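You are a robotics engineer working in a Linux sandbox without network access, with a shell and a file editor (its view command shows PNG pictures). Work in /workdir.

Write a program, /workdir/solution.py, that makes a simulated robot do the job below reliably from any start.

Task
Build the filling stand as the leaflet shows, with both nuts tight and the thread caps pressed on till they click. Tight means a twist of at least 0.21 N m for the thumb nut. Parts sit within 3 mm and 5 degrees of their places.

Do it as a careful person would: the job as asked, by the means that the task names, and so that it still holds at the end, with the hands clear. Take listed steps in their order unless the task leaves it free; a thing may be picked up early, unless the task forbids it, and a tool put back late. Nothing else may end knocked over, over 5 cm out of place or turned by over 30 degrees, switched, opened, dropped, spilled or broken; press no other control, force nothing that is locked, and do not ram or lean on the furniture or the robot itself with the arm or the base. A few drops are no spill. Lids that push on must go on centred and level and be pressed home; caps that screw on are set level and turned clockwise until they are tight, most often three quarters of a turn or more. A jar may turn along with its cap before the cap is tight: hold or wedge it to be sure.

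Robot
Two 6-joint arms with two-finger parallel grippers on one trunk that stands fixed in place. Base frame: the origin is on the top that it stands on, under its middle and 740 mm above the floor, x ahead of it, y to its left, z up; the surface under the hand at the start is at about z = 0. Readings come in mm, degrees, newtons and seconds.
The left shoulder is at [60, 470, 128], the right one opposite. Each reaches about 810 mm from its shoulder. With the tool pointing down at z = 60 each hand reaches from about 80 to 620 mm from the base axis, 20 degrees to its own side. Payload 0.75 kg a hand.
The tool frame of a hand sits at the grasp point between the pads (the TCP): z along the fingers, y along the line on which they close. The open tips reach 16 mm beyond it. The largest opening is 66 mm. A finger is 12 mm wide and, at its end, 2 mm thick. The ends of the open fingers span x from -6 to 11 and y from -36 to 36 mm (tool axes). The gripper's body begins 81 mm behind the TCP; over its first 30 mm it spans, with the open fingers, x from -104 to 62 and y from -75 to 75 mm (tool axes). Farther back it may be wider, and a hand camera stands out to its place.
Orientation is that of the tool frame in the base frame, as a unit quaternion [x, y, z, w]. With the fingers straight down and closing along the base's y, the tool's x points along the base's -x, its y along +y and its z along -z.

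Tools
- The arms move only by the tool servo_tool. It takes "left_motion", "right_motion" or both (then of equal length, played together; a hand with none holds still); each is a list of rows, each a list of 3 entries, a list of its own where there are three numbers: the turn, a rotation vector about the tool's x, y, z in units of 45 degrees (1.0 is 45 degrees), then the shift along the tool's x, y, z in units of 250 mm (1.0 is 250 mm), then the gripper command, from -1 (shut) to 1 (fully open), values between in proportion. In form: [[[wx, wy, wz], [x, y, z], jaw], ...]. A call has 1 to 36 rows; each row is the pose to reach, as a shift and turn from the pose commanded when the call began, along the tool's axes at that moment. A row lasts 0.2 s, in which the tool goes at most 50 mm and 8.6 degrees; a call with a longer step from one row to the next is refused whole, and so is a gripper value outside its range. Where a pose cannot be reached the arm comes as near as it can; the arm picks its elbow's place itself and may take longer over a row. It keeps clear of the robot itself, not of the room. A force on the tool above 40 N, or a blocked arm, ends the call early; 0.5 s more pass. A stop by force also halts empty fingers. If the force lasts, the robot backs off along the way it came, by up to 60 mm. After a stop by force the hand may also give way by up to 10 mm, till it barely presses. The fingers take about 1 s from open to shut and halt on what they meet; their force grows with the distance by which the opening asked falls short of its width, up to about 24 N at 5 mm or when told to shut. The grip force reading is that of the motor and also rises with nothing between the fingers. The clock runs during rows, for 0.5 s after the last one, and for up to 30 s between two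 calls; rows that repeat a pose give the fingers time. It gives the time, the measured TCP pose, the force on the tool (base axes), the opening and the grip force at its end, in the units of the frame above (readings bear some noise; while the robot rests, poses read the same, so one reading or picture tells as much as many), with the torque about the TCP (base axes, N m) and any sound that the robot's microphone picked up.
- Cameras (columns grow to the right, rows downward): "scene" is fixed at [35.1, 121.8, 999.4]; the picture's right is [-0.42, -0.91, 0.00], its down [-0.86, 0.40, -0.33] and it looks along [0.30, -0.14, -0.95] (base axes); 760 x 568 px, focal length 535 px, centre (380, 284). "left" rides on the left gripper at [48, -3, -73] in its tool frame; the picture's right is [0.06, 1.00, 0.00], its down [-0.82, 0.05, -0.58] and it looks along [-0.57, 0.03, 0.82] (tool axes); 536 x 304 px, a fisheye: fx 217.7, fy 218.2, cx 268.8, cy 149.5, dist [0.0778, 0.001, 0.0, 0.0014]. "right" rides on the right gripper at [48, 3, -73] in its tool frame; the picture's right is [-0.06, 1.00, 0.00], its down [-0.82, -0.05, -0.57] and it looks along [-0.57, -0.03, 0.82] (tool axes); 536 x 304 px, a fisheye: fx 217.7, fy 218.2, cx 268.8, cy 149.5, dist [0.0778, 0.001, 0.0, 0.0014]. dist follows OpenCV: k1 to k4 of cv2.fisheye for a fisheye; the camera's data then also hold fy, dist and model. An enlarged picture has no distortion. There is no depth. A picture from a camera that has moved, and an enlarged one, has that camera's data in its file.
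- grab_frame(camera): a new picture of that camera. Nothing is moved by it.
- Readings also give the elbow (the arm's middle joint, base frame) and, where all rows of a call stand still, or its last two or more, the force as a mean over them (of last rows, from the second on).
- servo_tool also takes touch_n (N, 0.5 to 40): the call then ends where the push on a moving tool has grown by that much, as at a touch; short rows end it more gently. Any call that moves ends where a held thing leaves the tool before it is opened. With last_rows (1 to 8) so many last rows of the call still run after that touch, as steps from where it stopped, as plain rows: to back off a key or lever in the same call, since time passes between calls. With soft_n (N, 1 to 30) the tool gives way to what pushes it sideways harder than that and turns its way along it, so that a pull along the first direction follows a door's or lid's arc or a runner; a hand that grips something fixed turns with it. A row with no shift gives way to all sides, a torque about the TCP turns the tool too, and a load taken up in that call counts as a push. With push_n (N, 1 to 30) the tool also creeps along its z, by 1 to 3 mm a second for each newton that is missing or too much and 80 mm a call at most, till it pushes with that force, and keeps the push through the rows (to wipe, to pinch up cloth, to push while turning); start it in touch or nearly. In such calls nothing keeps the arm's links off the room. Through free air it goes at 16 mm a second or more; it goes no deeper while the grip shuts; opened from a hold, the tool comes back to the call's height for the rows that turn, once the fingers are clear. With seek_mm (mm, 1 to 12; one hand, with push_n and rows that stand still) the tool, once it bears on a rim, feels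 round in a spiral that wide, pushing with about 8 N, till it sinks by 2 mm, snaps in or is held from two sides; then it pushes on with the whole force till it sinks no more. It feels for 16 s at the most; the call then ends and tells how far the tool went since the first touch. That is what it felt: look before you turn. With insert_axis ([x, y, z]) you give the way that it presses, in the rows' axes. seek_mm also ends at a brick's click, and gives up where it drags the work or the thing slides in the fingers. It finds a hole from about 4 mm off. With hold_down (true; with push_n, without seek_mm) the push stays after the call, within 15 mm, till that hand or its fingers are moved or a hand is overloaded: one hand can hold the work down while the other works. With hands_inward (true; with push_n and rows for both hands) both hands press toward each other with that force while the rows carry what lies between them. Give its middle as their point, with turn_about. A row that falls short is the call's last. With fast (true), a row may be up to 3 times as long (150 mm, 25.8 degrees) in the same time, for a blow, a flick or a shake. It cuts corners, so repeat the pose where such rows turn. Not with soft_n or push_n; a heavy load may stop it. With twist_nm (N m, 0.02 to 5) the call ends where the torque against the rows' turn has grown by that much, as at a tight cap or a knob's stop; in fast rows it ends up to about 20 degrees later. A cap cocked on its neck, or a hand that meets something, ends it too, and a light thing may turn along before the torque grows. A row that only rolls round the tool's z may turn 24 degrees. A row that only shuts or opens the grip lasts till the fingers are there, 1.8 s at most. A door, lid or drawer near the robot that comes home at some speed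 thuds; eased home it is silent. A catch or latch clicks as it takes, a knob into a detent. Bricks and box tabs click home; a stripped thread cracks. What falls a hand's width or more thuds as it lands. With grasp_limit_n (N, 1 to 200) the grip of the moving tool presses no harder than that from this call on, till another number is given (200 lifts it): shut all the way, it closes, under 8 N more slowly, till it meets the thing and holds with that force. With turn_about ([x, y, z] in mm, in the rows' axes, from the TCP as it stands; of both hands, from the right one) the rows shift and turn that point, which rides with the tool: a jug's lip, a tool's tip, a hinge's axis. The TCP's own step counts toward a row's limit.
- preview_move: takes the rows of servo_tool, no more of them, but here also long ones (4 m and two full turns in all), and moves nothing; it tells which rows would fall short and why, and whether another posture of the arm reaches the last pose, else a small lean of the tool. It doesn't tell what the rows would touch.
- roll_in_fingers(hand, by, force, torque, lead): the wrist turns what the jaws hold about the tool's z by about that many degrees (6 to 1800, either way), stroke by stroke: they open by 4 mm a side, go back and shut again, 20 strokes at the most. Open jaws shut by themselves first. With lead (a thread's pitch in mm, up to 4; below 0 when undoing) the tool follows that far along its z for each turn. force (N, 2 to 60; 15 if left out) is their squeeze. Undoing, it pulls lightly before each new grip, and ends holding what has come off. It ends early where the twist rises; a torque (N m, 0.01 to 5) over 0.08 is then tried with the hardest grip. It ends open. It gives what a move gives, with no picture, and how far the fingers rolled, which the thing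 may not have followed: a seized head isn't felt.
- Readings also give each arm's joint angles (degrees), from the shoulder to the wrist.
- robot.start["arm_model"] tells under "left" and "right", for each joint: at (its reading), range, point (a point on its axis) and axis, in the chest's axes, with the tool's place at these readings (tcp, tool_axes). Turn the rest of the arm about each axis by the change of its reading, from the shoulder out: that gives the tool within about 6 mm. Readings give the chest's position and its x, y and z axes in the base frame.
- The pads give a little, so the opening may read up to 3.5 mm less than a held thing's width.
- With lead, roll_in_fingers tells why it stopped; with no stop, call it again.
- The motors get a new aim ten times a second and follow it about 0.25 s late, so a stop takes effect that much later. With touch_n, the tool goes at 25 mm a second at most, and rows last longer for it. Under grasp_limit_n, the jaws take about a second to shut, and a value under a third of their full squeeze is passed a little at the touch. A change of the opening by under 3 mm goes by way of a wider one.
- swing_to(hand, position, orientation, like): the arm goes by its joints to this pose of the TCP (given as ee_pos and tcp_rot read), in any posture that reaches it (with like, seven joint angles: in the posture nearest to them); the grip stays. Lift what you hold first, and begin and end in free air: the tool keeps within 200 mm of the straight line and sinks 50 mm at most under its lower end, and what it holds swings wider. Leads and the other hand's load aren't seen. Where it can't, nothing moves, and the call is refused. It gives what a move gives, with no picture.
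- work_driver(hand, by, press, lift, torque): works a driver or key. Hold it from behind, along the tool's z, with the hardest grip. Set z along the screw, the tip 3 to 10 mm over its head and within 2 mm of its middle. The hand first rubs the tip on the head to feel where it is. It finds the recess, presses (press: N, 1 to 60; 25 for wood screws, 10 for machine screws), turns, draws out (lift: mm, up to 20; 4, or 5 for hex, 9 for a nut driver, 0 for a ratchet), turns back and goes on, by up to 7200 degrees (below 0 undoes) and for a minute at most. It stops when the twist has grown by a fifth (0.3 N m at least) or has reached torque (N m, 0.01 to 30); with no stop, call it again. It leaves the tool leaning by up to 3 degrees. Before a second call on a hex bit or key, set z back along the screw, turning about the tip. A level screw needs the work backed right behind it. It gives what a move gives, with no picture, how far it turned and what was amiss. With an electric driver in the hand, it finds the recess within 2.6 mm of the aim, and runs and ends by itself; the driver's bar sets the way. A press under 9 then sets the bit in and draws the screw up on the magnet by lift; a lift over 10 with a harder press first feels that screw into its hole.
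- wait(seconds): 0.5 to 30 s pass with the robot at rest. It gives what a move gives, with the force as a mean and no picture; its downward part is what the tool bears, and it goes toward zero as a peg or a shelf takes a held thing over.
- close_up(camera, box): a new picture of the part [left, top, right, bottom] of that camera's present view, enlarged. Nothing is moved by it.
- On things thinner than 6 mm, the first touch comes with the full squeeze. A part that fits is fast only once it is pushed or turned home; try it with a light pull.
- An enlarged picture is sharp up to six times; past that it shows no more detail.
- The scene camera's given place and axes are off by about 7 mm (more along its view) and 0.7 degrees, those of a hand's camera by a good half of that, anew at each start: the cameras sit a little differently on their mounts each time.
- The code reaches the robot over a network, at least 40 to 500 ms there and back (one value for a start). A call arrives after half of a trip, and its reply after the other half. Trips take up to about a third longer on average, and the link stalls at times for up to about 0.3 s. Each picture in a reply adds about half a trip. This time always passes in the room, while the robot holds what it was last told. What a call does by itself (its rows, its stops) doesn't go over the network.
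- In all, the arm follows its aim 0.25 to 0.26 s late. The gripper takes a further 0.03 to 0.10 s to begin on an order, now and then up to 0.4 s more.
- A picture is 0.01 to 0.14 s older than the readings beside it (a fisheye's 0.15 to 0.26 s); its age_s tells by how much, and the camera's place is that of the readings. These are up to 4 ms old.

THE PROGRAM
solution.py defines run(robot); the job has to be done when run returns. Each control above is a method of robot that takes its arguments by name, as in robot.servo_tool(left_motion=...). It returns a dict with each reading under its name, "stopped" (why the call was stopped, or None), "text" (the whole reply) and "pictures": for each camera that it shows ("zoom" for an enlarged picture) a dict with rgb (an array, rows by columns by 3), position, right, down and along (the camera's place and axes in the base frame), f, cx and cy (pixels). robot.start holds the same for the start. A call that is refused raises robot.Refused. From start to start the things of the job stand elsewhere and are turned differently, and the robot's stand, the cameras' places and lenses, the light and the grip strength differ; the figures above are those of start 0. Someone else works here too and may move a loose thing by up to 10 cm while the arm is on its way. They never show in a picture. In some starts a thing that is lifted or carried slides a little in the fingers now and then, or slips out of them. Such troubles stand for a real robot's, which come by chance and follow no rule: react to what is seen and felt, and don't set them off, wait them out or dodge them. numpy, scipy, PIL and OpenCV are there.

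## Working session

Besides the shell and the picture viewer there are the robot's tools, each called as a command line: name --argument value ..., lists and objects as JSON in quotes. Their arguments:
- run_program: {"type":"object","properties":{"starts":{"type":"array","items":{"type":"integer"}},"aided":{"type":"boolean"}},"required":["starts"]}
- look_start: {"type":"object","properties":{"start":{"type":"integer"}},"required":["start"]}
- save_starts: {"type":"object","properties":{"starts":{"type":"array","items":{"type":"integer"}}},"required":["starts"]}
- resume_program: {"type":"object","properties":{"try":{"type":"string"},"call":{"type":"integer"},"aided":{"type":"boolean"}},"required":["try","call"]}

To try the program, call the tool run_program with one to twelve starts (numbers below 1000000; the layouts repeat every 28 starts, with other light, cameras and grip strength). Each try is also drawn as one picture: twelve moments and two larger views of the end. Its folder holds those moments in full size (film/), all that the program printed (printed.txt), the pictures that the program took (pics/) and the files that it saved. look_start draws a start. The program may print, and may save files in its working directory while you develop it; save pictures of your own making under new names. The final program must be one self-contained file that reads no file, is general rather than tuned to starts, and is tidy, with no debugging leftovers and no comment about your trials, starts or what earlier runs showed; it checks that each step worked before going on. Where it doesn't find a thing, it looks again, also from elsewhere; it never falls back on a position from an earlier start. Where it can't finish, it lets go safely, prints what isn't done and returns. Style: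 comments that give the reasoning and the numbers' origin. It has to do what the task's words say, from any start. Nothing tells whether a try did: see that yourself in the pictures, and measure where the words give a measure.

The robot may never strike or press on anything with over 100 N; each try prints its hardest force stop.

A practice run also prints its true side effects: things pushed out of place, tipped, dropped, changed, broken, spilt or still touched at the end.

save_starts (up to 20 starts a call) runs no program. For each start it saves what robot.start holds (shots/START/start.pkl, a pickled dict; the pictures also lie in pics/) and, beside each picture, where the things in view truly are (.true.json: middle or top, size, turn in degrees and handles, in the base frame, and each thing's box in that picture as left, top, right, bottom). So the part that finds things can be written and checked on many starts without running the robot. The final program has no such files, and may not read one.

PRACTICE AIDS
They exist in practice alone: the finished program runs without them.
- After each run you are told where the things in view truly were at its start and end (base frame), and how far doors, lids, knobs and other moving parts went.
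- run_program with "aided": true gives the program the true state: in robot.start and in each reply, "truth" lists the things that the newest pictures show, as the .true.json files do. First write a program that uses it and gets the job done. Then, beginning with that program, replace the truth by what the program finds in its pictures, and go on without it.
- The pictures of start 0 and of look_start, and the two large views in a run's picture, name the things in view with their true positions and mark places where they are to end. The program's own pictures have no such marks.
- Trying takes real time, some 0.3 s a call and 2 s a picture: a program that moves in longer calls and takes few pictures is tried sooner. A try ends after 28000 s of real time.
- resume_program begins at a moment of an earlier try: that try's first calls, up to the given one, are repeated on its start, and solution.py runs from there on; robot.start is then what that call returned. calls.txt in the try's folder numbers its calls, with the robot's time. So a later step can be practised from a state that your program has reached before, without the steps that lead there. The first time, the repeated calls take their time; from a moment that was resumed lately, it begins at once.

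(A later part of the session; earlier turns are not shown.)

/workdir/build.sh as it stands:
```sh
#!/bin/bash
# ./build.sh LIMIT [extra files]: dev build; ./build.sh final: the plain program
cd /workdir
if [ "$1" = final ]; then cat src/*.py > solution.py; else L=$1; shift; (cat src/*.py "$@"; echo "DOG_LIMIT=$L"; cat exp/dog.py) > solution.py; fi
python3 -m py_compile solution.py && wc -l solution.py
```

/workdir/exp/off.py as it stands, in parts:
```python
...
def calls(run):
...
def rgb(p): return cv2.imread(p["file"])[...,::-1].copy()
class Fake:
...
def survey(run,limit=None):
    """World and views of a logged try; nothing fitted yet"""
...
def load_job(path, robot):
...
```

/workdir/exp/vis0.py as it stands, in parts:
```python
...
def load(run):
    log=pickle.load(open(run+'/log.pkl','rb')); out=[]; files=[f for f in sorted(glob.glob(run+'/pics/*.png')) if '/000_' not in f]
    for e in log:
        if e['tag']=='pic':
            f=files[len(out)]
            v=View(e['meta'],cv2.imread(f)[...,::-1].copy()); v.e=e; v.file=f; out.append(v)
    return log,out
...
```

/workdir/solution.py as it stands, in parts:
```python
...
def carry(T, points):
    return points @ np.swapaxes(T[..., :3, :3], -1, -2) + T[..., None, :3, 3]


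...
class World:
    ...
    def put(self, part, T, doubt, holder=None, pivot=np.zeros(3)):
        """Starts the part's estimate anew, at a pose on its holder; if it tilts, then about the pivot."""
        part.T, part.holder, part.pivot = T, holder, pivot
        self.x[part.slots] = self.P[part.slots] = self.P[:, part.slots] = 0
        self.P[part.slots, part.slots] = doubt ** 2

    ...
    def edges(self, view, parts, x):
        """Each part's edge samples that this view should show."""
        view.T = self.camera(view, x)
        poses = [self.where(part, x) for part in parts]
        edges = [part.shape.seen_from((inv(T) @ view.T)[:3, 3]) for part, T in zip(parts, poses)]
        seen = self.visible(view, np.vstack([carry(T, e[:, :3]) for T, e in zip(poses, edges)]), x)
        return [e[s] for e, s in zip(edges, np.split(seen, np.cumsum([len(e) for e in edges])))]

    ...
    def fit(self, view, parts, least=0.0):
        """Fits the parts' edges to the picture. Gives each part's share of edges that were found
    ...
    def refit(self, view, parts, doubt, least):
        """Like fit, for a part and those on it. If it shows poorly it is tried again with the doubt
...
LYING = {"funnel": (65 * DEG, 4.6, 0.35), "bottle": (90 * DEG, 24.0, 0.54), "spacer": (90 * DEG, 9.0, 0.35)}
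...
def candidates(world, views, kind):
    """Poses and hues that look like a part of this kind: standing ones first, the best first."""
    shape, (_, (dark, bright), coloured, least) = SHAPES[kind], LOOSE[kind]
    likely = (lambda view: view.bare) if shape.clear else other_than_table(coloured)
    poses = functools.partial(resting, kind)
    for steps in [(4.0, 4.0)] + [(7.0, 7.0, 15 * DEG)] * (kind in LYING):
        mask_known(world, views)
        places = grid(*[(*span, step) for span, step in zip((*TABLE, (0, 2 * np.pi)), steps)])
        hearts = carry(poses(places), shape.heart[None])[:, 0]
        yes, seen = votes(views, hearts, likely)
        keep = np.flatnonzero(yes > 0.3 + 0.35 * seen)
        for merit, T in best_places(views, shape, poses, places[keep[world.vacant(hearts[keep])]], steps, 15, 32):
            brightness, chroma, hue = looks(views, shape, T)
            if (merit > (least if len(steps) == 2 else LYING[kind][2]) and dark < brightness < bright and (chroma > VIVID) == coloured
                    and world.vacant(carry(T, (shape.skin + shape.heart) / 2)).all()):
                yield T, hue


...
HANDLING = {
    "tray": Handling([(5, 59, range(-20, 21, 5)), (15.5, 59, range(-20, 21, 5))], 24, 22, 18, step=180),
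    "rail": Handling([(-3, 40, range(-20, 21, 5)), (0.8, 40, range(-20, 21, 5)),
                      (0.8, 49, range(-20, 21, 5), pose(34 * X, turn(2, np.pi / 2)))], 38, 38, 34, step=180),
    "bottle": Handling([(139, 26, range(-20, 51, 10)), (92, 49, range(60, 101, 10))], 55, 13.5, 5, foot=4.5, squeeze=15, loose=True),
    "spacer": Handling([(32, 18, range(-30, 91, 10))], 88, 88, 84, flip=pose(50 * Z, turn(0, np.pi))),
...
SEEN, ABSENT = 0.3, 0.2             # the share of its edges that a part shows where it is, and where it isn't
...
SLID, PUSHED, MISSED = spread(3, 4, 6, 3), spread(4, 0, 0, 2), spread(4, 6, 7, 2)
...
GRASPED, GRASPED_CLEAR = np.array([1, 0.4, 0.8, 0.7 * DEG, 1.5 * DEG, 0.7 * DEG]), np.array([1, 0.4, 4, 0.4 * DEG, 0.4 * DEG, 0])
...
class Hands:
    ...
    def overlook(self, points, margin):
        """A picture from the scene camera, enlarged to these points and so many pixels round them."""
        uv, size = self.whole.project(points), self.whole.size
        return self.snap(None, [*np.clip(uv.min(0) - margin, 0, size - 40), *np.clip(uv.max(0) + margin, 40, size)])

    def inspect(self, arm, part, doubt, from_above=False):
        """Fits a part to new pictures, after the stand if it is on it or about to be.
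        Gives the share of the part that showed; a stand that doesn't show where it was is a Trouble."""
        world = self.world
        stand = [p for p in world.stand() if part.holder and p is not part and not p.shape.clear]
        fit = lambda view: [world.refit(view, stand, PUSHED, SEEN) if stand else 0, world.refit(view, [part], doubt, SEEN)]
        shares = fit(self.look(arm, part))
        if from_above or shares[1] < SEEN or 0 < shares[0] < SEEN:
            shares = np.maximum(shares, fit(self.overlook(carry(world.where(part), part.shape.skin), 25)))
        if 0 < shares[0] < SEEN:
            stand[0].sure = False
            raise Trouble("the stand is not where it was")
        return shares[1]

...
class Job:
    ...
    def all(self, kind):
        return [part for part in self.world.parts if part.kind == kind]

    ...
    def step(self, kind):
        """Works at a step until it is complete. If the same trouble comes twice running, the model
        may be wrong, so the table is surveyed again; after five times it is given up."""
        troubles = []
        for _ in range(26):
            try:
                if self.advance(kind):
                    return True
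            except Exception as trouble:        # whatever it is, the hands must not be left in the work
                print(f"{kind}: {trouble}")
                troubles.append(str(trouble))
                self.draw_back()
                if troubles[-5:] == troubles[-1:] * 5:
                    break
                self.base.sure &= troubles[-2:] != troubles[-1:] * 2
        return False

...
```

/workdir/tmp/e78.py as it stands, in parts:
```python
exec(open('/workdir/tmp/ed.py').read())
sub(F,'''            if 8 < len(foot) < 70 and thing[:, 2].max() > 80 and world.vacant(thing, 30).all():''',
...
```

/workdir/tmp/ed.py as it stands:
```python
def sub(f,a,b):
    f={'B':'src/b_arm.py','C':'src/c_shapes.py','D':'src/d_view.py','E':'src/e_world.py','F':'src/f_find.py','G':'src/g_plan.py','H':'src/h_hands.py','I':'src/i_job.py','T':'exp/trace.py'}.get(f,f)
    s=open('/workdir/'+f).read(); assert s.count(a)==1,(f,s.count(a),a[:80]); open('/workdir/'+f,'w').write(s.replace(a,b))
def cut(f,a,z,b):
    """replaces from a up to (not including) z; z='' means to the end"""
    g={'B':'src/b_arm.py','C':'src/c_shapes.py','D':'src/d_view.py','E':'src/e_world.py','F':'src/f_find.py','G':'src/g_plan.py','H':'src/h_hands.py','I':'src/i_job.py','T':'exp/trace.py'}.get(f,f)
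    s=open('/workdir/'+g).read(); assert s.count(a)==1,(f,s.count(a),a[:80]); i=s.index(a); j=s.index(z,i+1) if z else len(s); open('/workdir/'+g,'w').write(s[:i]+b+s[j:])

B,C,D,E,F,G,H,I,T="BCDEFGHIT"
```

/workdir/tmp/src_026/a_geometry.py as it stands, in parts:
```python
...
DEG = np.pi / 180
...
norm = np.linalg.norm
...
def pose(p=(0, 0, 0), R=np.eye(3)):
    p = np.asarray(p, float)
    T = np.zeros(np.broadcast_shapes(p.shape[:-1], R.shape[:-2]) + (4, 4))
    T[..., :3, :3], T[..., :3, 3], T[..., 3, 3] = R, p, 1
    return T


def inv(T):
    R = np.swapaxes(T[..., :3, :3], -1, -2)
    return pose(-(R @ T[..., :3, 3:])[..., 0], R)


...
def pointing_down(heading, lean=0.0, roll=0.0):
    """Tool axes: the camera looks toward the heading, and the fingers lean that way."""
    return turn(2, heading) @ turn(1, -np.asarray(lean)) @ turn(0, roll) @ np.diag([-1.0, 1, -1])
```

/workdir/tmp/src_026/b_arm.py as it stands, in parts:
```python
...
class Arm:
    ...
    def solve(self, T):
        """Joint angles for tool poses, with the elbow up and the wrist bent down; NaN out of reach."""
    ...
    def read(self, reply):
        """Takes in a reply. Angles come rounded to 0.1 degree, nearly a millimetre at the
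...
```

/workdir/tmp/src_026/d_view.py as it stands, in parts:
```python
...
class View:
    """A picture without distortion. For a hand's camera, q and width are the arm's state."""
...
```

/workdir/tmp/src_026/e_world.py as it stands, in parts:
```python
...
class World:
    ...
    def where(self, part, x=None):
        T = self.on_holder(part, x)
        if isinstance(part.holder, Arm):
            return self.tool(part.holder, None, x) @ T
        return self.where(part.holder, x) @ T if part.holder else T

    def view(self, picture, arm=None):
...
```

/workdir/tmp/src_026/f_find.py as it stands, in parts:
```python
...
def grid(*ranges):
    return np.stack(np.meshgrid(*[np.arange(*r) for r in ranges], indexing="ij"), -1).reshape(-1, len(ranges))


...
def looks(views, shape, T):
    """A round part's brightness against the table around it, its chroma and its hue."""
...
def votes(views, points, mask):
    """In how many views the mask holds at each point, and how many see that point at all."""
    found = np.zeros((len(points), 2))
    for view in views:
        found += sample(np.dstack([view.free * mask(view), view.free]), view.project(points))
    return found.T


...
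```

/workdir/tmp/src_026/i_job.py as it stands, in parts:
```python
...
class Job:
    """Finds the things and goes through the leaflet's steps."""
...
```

View /workdir/runs/026_start99/film.png

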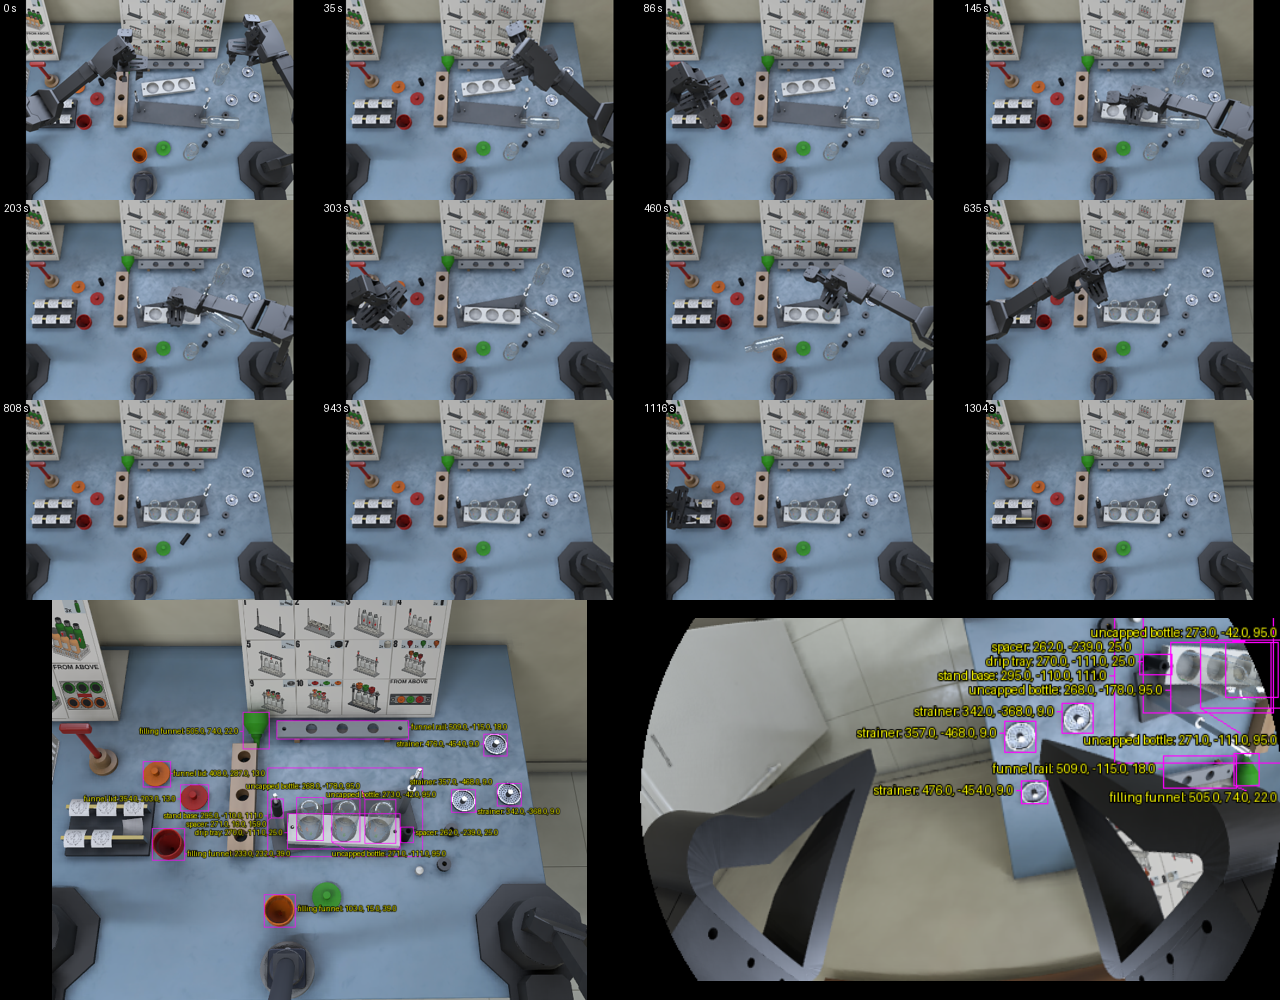

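View /workdir/runs/026_start48/film.png

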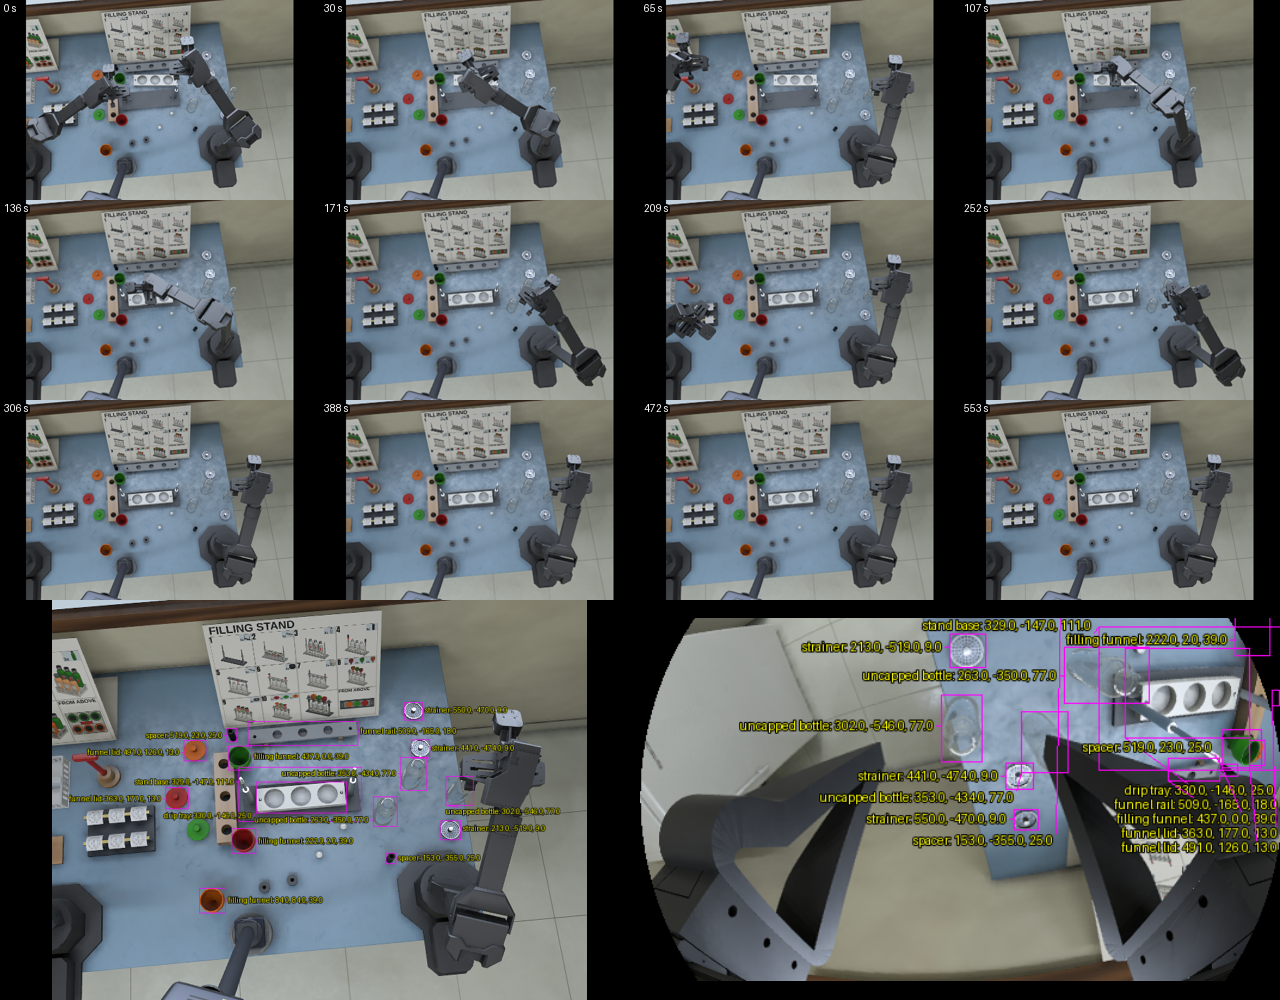

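```bash
cd /workdir; export OMP_NUM_THREADS=1; grep -n "    def view" -A16 src/e_world.py; grep -n "    def refit" -A26 src/e_world.py; grep -n "    def stand" -A6 src/e_world.py; grep -n "^LOOSE" -A8 src/f_find.py; cat > tmp/t79.py <<'EOF'
exec(open('/workdir/exp/off.py').read())
def pic(f):
    p=json.load(open(f[:-4]+'.json')); p['file']=f; p['rgb']=rgb(p); return p
def first_survey(run):
    st=dict(calls('runs/025_start69')[0][2]); st['pictures']={c:pic(f'{run}/pics/000_{c}.png') for c in('scene','left','right')}
    J=Job(Fake(st)); W=J.world
    files=sorted([p for p in glob.glob(run+'/pics/*.png') if '/000_' not in p],key=lambda p:int(os.path.basename(p).split('_')[0]))
    def park():
        for a in J.arms: a.q=a.solve(pose([230,530*a.out,330],pointing_down(10*DEG*a.out))); a.width=66.
    V=[]
    for i,f in enumerate(files[:20]):
        park(); p=pic(f); arm=None if i<7 else J.arms[i>=15]
        if arm: arm.q=arm.solve(View(p).T@inv(MOUNTS[arm.side]))
        V.append(W.view(p,arm))
    park(); J.pictures=lambda:(V[:7],V[7:]); J.surveys=1
    for a in J.arms: W.mounts[a]=MOUNTS[a.side]
    return J,V
_J=load_job('runs/025_start69/states/0003_tray.pkl',None); MOUNTS={a.side:_J.world.mounts[a] for a in _J.arms}
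if len(sys.argv)==2:
    J,V=first_survey('runs/'+sys.argv[1]); W=J.world
    _b=best_places
    def best_places(views,shape,poses,places,*a):
        r=list(_b(views,shape,poses,places,*a))
        if shape.clear and places.shape[1]==2:
            print('near in prefilter',(norm(places-[302,-546],axis=1)<12).sum(),[(round(float(m),2),T[:2,3].round().tolist(),np.round(looks(views,shape,T),1).tolist()) for m,T in r[:6]])
            G=grid((280,325,4),(-570,-520,4)); print('unfiltered',[(round(float(m),2),T[:2,3].round().tolist(),np.round(looks(views,shape,T),1).tolist()) for m,T in _b(views,shape,poses,G,*a)])
            for z in (0,20,77): print(z,votes(views,np.array([[302,-546,z]],float),lambda v:v.bare).ravel())
        return r
    J.survey(); print([p.kind for p in W.parts if p.T is None],W.where(J.base)[:3,3])
EOF
timeout 60 python3 tmp/t79.py 026_start48; ls runs/026_start99/pics/{064,065,086,088,091,098,099,135,136,140,141}_zoom.png >/dev/null; rm -f tmp/v80.png; python3 mont.py tmp/v80.png 4 0.6 runs/026_start99/pics/{057,064,065,086,088,091,098,099,135,136,140,141}_zoom.png
```

```text
119:    def view(self, picture, arm=None):
120-        if arm is None:
121-            view = View(picture)
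122-        else:
123-            # The camera's place is read more finely than the tool's, and at the picture's time.
124-            q = arm.q
125-            for _ in range(2):
126-                T = arm.tool(q)
127-                miss = to_twist(inv(T) @ camera_pose(picture) @ inv(self.mounts[arm])).reshape(2, 3) @ T[:3, :3].T
128-                weighted = arm.jacobian(q) * np.repeat([1, 100.0 ** 2], 3)
129-                q = q + np.linalg.solve(weighted @ arm.jacobian(q).T + 25 * np.eye(6), weighted @ miss.ravel())
130-            arm.q = q
131-            view = View(picture, arm, q, arm.width)
132-        view.T = self.camera(view, self.x)
133-        view.others = [solid for other in self.arms if other is not arm for solid in self.arm_solids(other)]
134-        return view
135-
261:    def refit(self, view, parts, doubt, least):
262-        """Like fit, for a part and those on it. If it shows poorly it is tried again with the doubt
263-        added, and taken to have shifted if it then shows clearly better. Gives its share (0 if
264-        it is out of sight). The base hardly shows once built on, so tray and rail speak for it too."""
265-        x, P, own = self.x, self.P, [part is parts[0] or bool(part.shape.boxes) for part in parts]
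266-
267-        def attempt(added):
268-            self.x, self.P = x.copy(), P.copy()
269-            self.unsettle(parts[0], added)
270-            shares = self.fit(view, parts)[own]
271-            return np.nansum(shares) / max(np.isfinite(shares).sum(), 1), (self.x, self.P)
272-
273-        share, state = attempt(0)
274-        # What shows through a clear part is easily taken for it.
275-        to_beat = max(share + (0.15 if parts[0].shape.clear else 0.12), 0.4)
276-        for _ in range(2 if share < 0.55 else 1) if 0 < share < 0.8 else ():
277-            shifted = attempt(doubt)
278-            if shifted[0] > max(to_beat, share):
279-                share, state = shifted
280-        self.x, self.P = state if share >= least else (x, P)
281-        return share
282-
283-    @staticmethod
284-    def measure(view, T, edges, reach):
285-        """Per edge sample: how a twist of the part moves it across the edge, how far off the
286-        edge was found, and the weight of that. Then the share of samples that lie on an edge."""
287-        points = carry(T, edges[:, :3])
61:    def stand(self):
62-        """The base, and what has been put on it."""
63-        return [part for part in self.placed() if part.kind == "base" or isinstance(part.holder, Part)]
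64-
65-    def put(self, part, T, doubt, holder=None, pivot=np.zeros(3)):
66-        """Starts the part's estimate anew, at a pose on its holder; if it tilts, then about the pivot."""
67-        part.T, part.holder, part.pivot = T, holder, pivot
105:LOOSE = {"funnel": (3, (0.2, 1.3), True, 0.6), "lid": (3, (0.4, 1.4), True, 0.6),
106-         "spacer": (2, (0, 0.48), False, 0.45), "strainer": (3, (0.6, 1.5), False, 0.52),
107-         "cap": (2, (1.1, 2.5), False, 0.5), "nut": (2, (0.33, 1.05), False, 0.5),
108-         "bottle": (3, (0.65, 1.35), False, 0.36)}
109-VIVID = 20                  # chroma: the table shows up to 12, the coloured parts 28 and more
110-# A part that has fallen over: its axis' angle from upright, the height of its origin, and the least
111-# evidence. Any block as wide passes for a clear bottle's body, and reaches 0.4 with that.
112-LYING = {"funnel": (65 * DEG, 4.6, 0.35), "bottle": (90 * DEG, 24.0, 0.54), "spacer": (90 * DEG, 9.0, 0.35)}
113-TABLE = (20, 700), (-570, 420)
near in prefilter 0 [(0.64, [259.0, -354.0], [0.8999999761581421, 14.699999809265137, -1.899999976158142]), (0.59, [347.0, -438.0], [0.8999999761581421, 14.300000190734863, -1.899999976158142]), (0.24, [432.0, 365.0], [0.8999999761581421, 11.800000190734863, -1.7000000476837158]), (0.23, [296.0, -279.0], [nan, nan, nan]), (0.2, [299.0, -257.0], [nan, nan, nan]), (0.2, [463.0, 346.0], [0.8999999761581421, 11.199999809265137, -1.7000000476837158])]
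unfiltered [(0.31, [297.0, -551.0], [0.8999999761581421, 5.5, -2.5999999046325684]), (0.17, [303.0, -566.0], [0.8999999761581421, 5.099999904632568, -2.5999999046325684]), (0.13, [295.0, -534.0], [0.8999999761581421, 6.0, -2.299999952316284]), (0.1, [328.0, -518.0], [0.8999999761581421, 9.5, -1.7999999523162842])]
0 [5.86 8.  ]
20 [4.31 8.  ]
77 [0. 6.]
['bottle'] [ 327.04 -152.63    0.61]
```

View /workdir/tmp/v80.png

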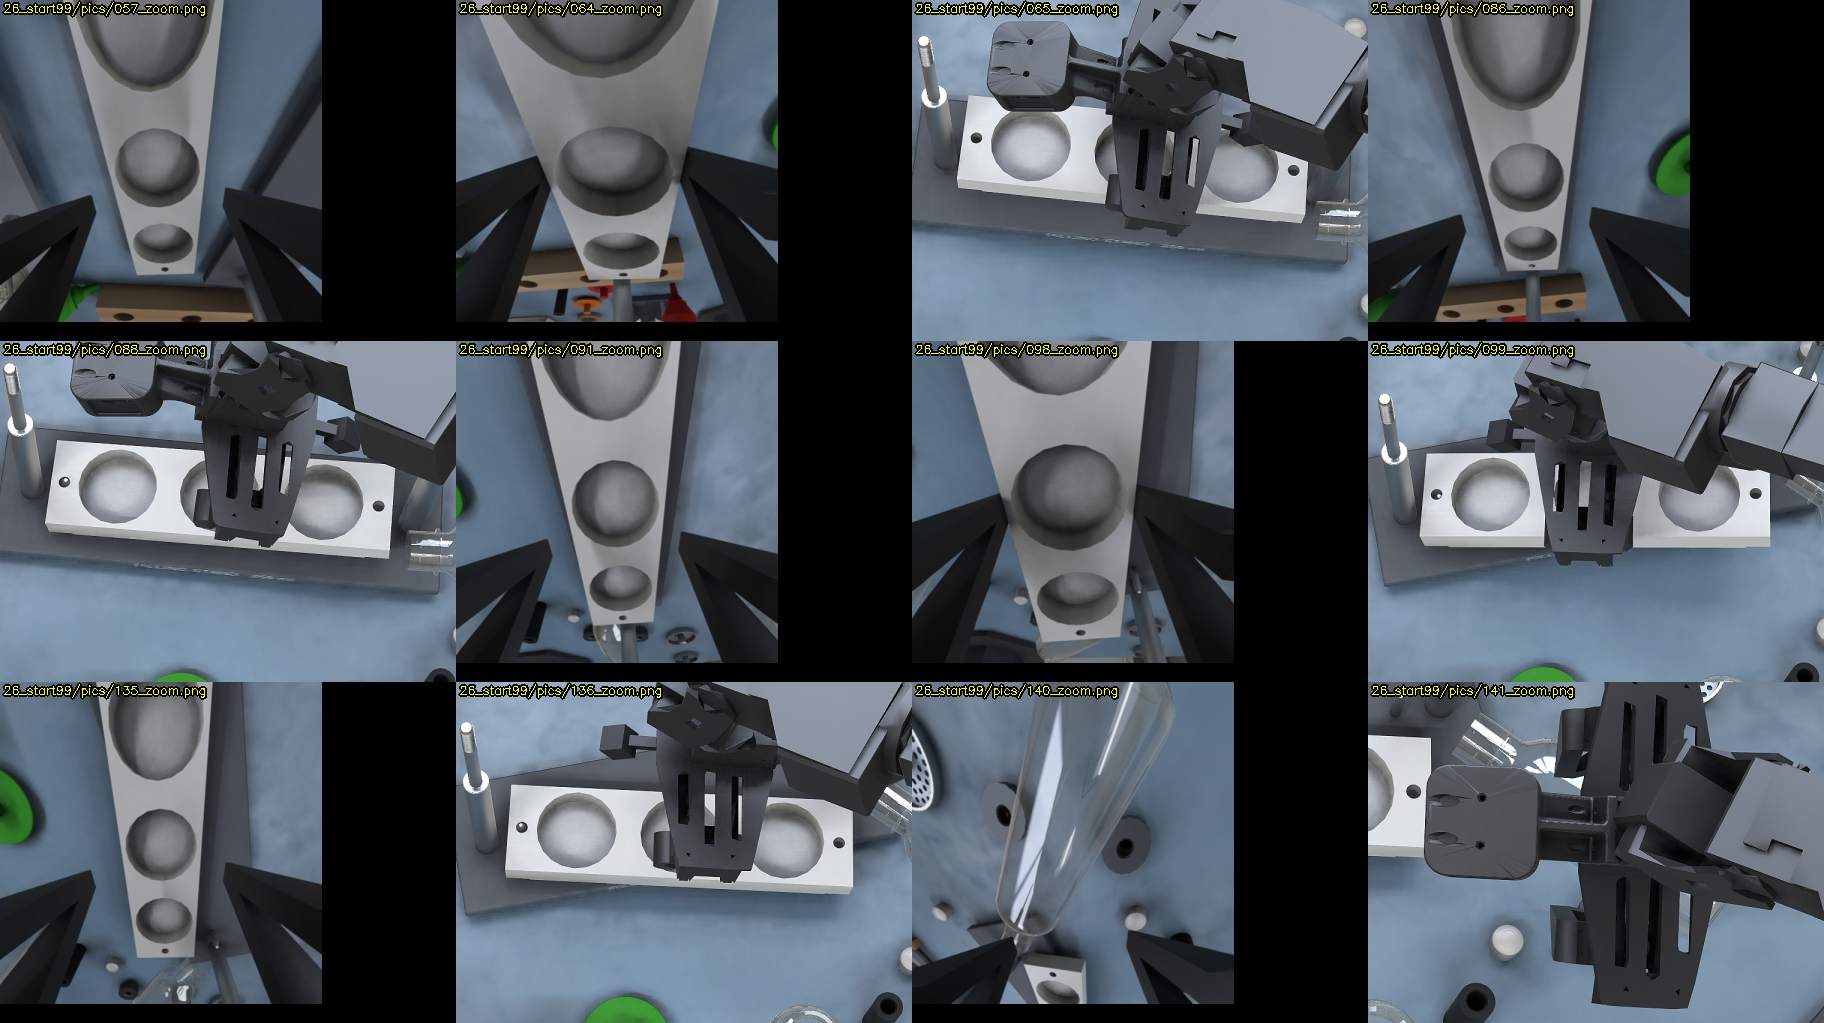

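```bash
cd /workdir; export OMP_NUM_THREADS=1; for d in runs/022_* runs/023_* runs/021_start28 runs/018_start0 runs/014_* runs/013_*; do echo $d $(tail -1 $d/calls.txt | cut -d' ' -f2) $(grep real $d/printed.txt); done 2>/dev/null | head -12; grep -h "fit tray held scene" runs/0[12]*/trace.txt | grep -o "stand[0-9]*" | sort | uniq -c | tr '\n' ' '; echo; grep -h "fit tray held hand" runs/0[12]*/trace.txt | grep -o "stand[0-9]*" | sort | uniq -c | tr -s ' \n' ' '; cat > tmp/e79.py <<'EOF'
exec(open('/workdir/tmp/ed.py').read())
sub(F,'''    """Poses and hues that look like a part of this kind: standing ones first, the best first."""
''','''    """Poses and hues that look like a part of this kind: standing ones first, the best first.
    Last come clear parts at the table's edge: only their foot shows against the table, the rest more faintly."""
''')
sub(F,'''    for steps in [(4.0, 4.0)] + [(7.0, 7.0, 15 * DEG)] * (kind in LYING):
''','''    searches = [((4.0, 4.0), least, False)] + ([((7.0, 7.0, 15 * DEG), LYING[kind][2], False)] if kind in LYING else [])
    for steps, enough, at_edge in searches + [((4.0, 4.0), 0.7 * least, True)] * shape.clear:
''')
sub(F,'''        yes, seen = votes(views, hearts, likely)
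        keep = np.flatnonzero(yes > 0.3 + 0.35 * seen)
''','''        shows = lambda points: [1, -0.35] @ votes(views, points, likely) > 0.3
        keep = np.flatnonzero(shows(hearts * [1, 1, 0]) & ~shows(hearts) if at_edge else shows(hearts))
''')
sub(F,"(merit > (least if len(steps) == 2 else LYING[kind][2]) and dark","(merit > enough and dark")
sub(I,"troubles.append(str(trouble))",'troubles.append(str(trouble).split(":")[0])')
sub(H,'''        if from_above or shares[1] < SEEN or 0 < shares[0] < SEEN:
            shares = np.maximum(shares, fit(self.overlook(carry(world.where(part), part.shape.skin), 25)))
        if 0 < shares[0] < SEEN:
''','''        swung = False
        if from_above or shares[1] < SEEN or 0 < shares[0] < SEEN:
            overhead = fit(self.overlook(carry(world.where(part), part.shape.skin), 25))
            # A bare base that has swung about one post still shows that post, but not its long edges.
            shares, swung = np.maximum(shares, overhead), part is arm.load and part.kind == "tray" and 0 < overhead[0] < 0.5
        if swung or 0 < shares[0] < SEEN:
''')
EOF
python3 tmp/e79.py; cat > tmp/t80.py <<'EOF'
exec(open('/workdir/tmp/t79.py').read())
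run='runs/026_start99'; J,V=first_survey(run); W=J.world; J.survey(); print([p.kind for p in W.parts if p.T is None],[W.where(p)[:3,2:].T.round(1).tolist() for p in J.all('bottle') if p.T is not None])
arm=J.arms[0]; x,P=W.x.copy(),W.P.copy()
for h,s in(('064','065'),('098','099')):
    W.x,W.P=x.copy(),P.copy(); p=pic(f'{run}/pics/{h}_zoom.png'); arm.q=arm.solve(View(p).T@inv(MOUNTS['right'])); arm.width=58.
    W.put(J.tray,inv(HANDLING['tray'].grips[4]),GRASPED,arm)
    print(h,W.refit(W.view(p,arm),[J.base],PUSHED,SEEN),W.refit(W.view(pic(f'{run}/pics/{s}_zoom.png')),[J.base],PUSHED,SEEN))
EOF
(timeout 40 python3 tmp/t79.py 026_start48 | tail -1 & timeout 40 python3 tmp/t80.py; wait); ./build.sh final; timeout 40 python3 exp/mock.py runs/014_start2 0041_tray | tail -2; awk 'length>136' solution.py
```

```text
runs/022_start31 936.6 real 1176 s, cpu 63 s, 511 calls, 468 MB
runs/022_start36 1271.8 real 1505 s, cpu 99 s, 585 calls, 484 MB
runs/022_start47 1110.4 real 1319 s, cpu 113 s, 485 calls, 483 MB
runs/022_start49 2805.2 real 3367 s, cpu 308 s, 1263 calls, 477 MB
runs/023_start49 971.4 real 315 s, cpu 25 s, 122 calls, 358 MB
runs/021_start28 910.6 real 1131 s, cpu 47 s, 485 calls, 384 MB
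runs/018_start0 656.2 real 932 s, cpu 99 s, 281 calls, 449 MB
runs/014_start0 2131.6 real 2854 s, cpu 495 s, 852 calls, 469 MB
runs/014_start1 726.3 real 1070 s, cpu 169 s, 317 calls, 457 MB
runs/014_start11 1572.3 real 2325 s, cpu 124 s, 760 calls, 297 MB
runs/014_start2 1932.1 real 2773 s, cpu 142 s, 1007 calls, 299 MB
runs/014_start3 1880.5 real 2507 s, cpu 187 s, 981 calls, 299 MB
      1 stand66       1 stand68       1 stand69       5 stand70       6 stand71       4 stand72       1 stand73       2 stand74       1 stand75       1 stand76       2 stand77       2 stand79       1 stand81       1 stand83       1 stand89 
 1 stand0 10 stand100 1 stand67 1 stand75 1 stand79 1 stand84 2 stand86 1 stand87 1 stand88 1 stand89 2 stand90 2 stand91 1 stand92 1 stand93 1 stand94 1 stand95 1 stand97 1 stand99 [] [ 327.01 -152.53    0.63]
['leaflet', 'funnel', 'funnel', 'funnel', 'lid', 'lid', 'lid', 'spacer', 'spacer', 'strainer', 'strainer', 'strainer', 'cap', 'cap', 'nut', 'nut', 'bottle', 'bottle', 'bottle'] []
064 0.0 0.67029558535354
098 0.714934260755134 0.6128263121091103
1962 solution.py
The filling stand is built.
564 calls [None, None]
```

```bash
cd /workdir; sed -i 's/0 < overhead\[0\] < 0.5$/0 < overhead[0] < 0.55/' src/h_hands.py; ./build.sh final
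```

```text
1962 solution.py
```

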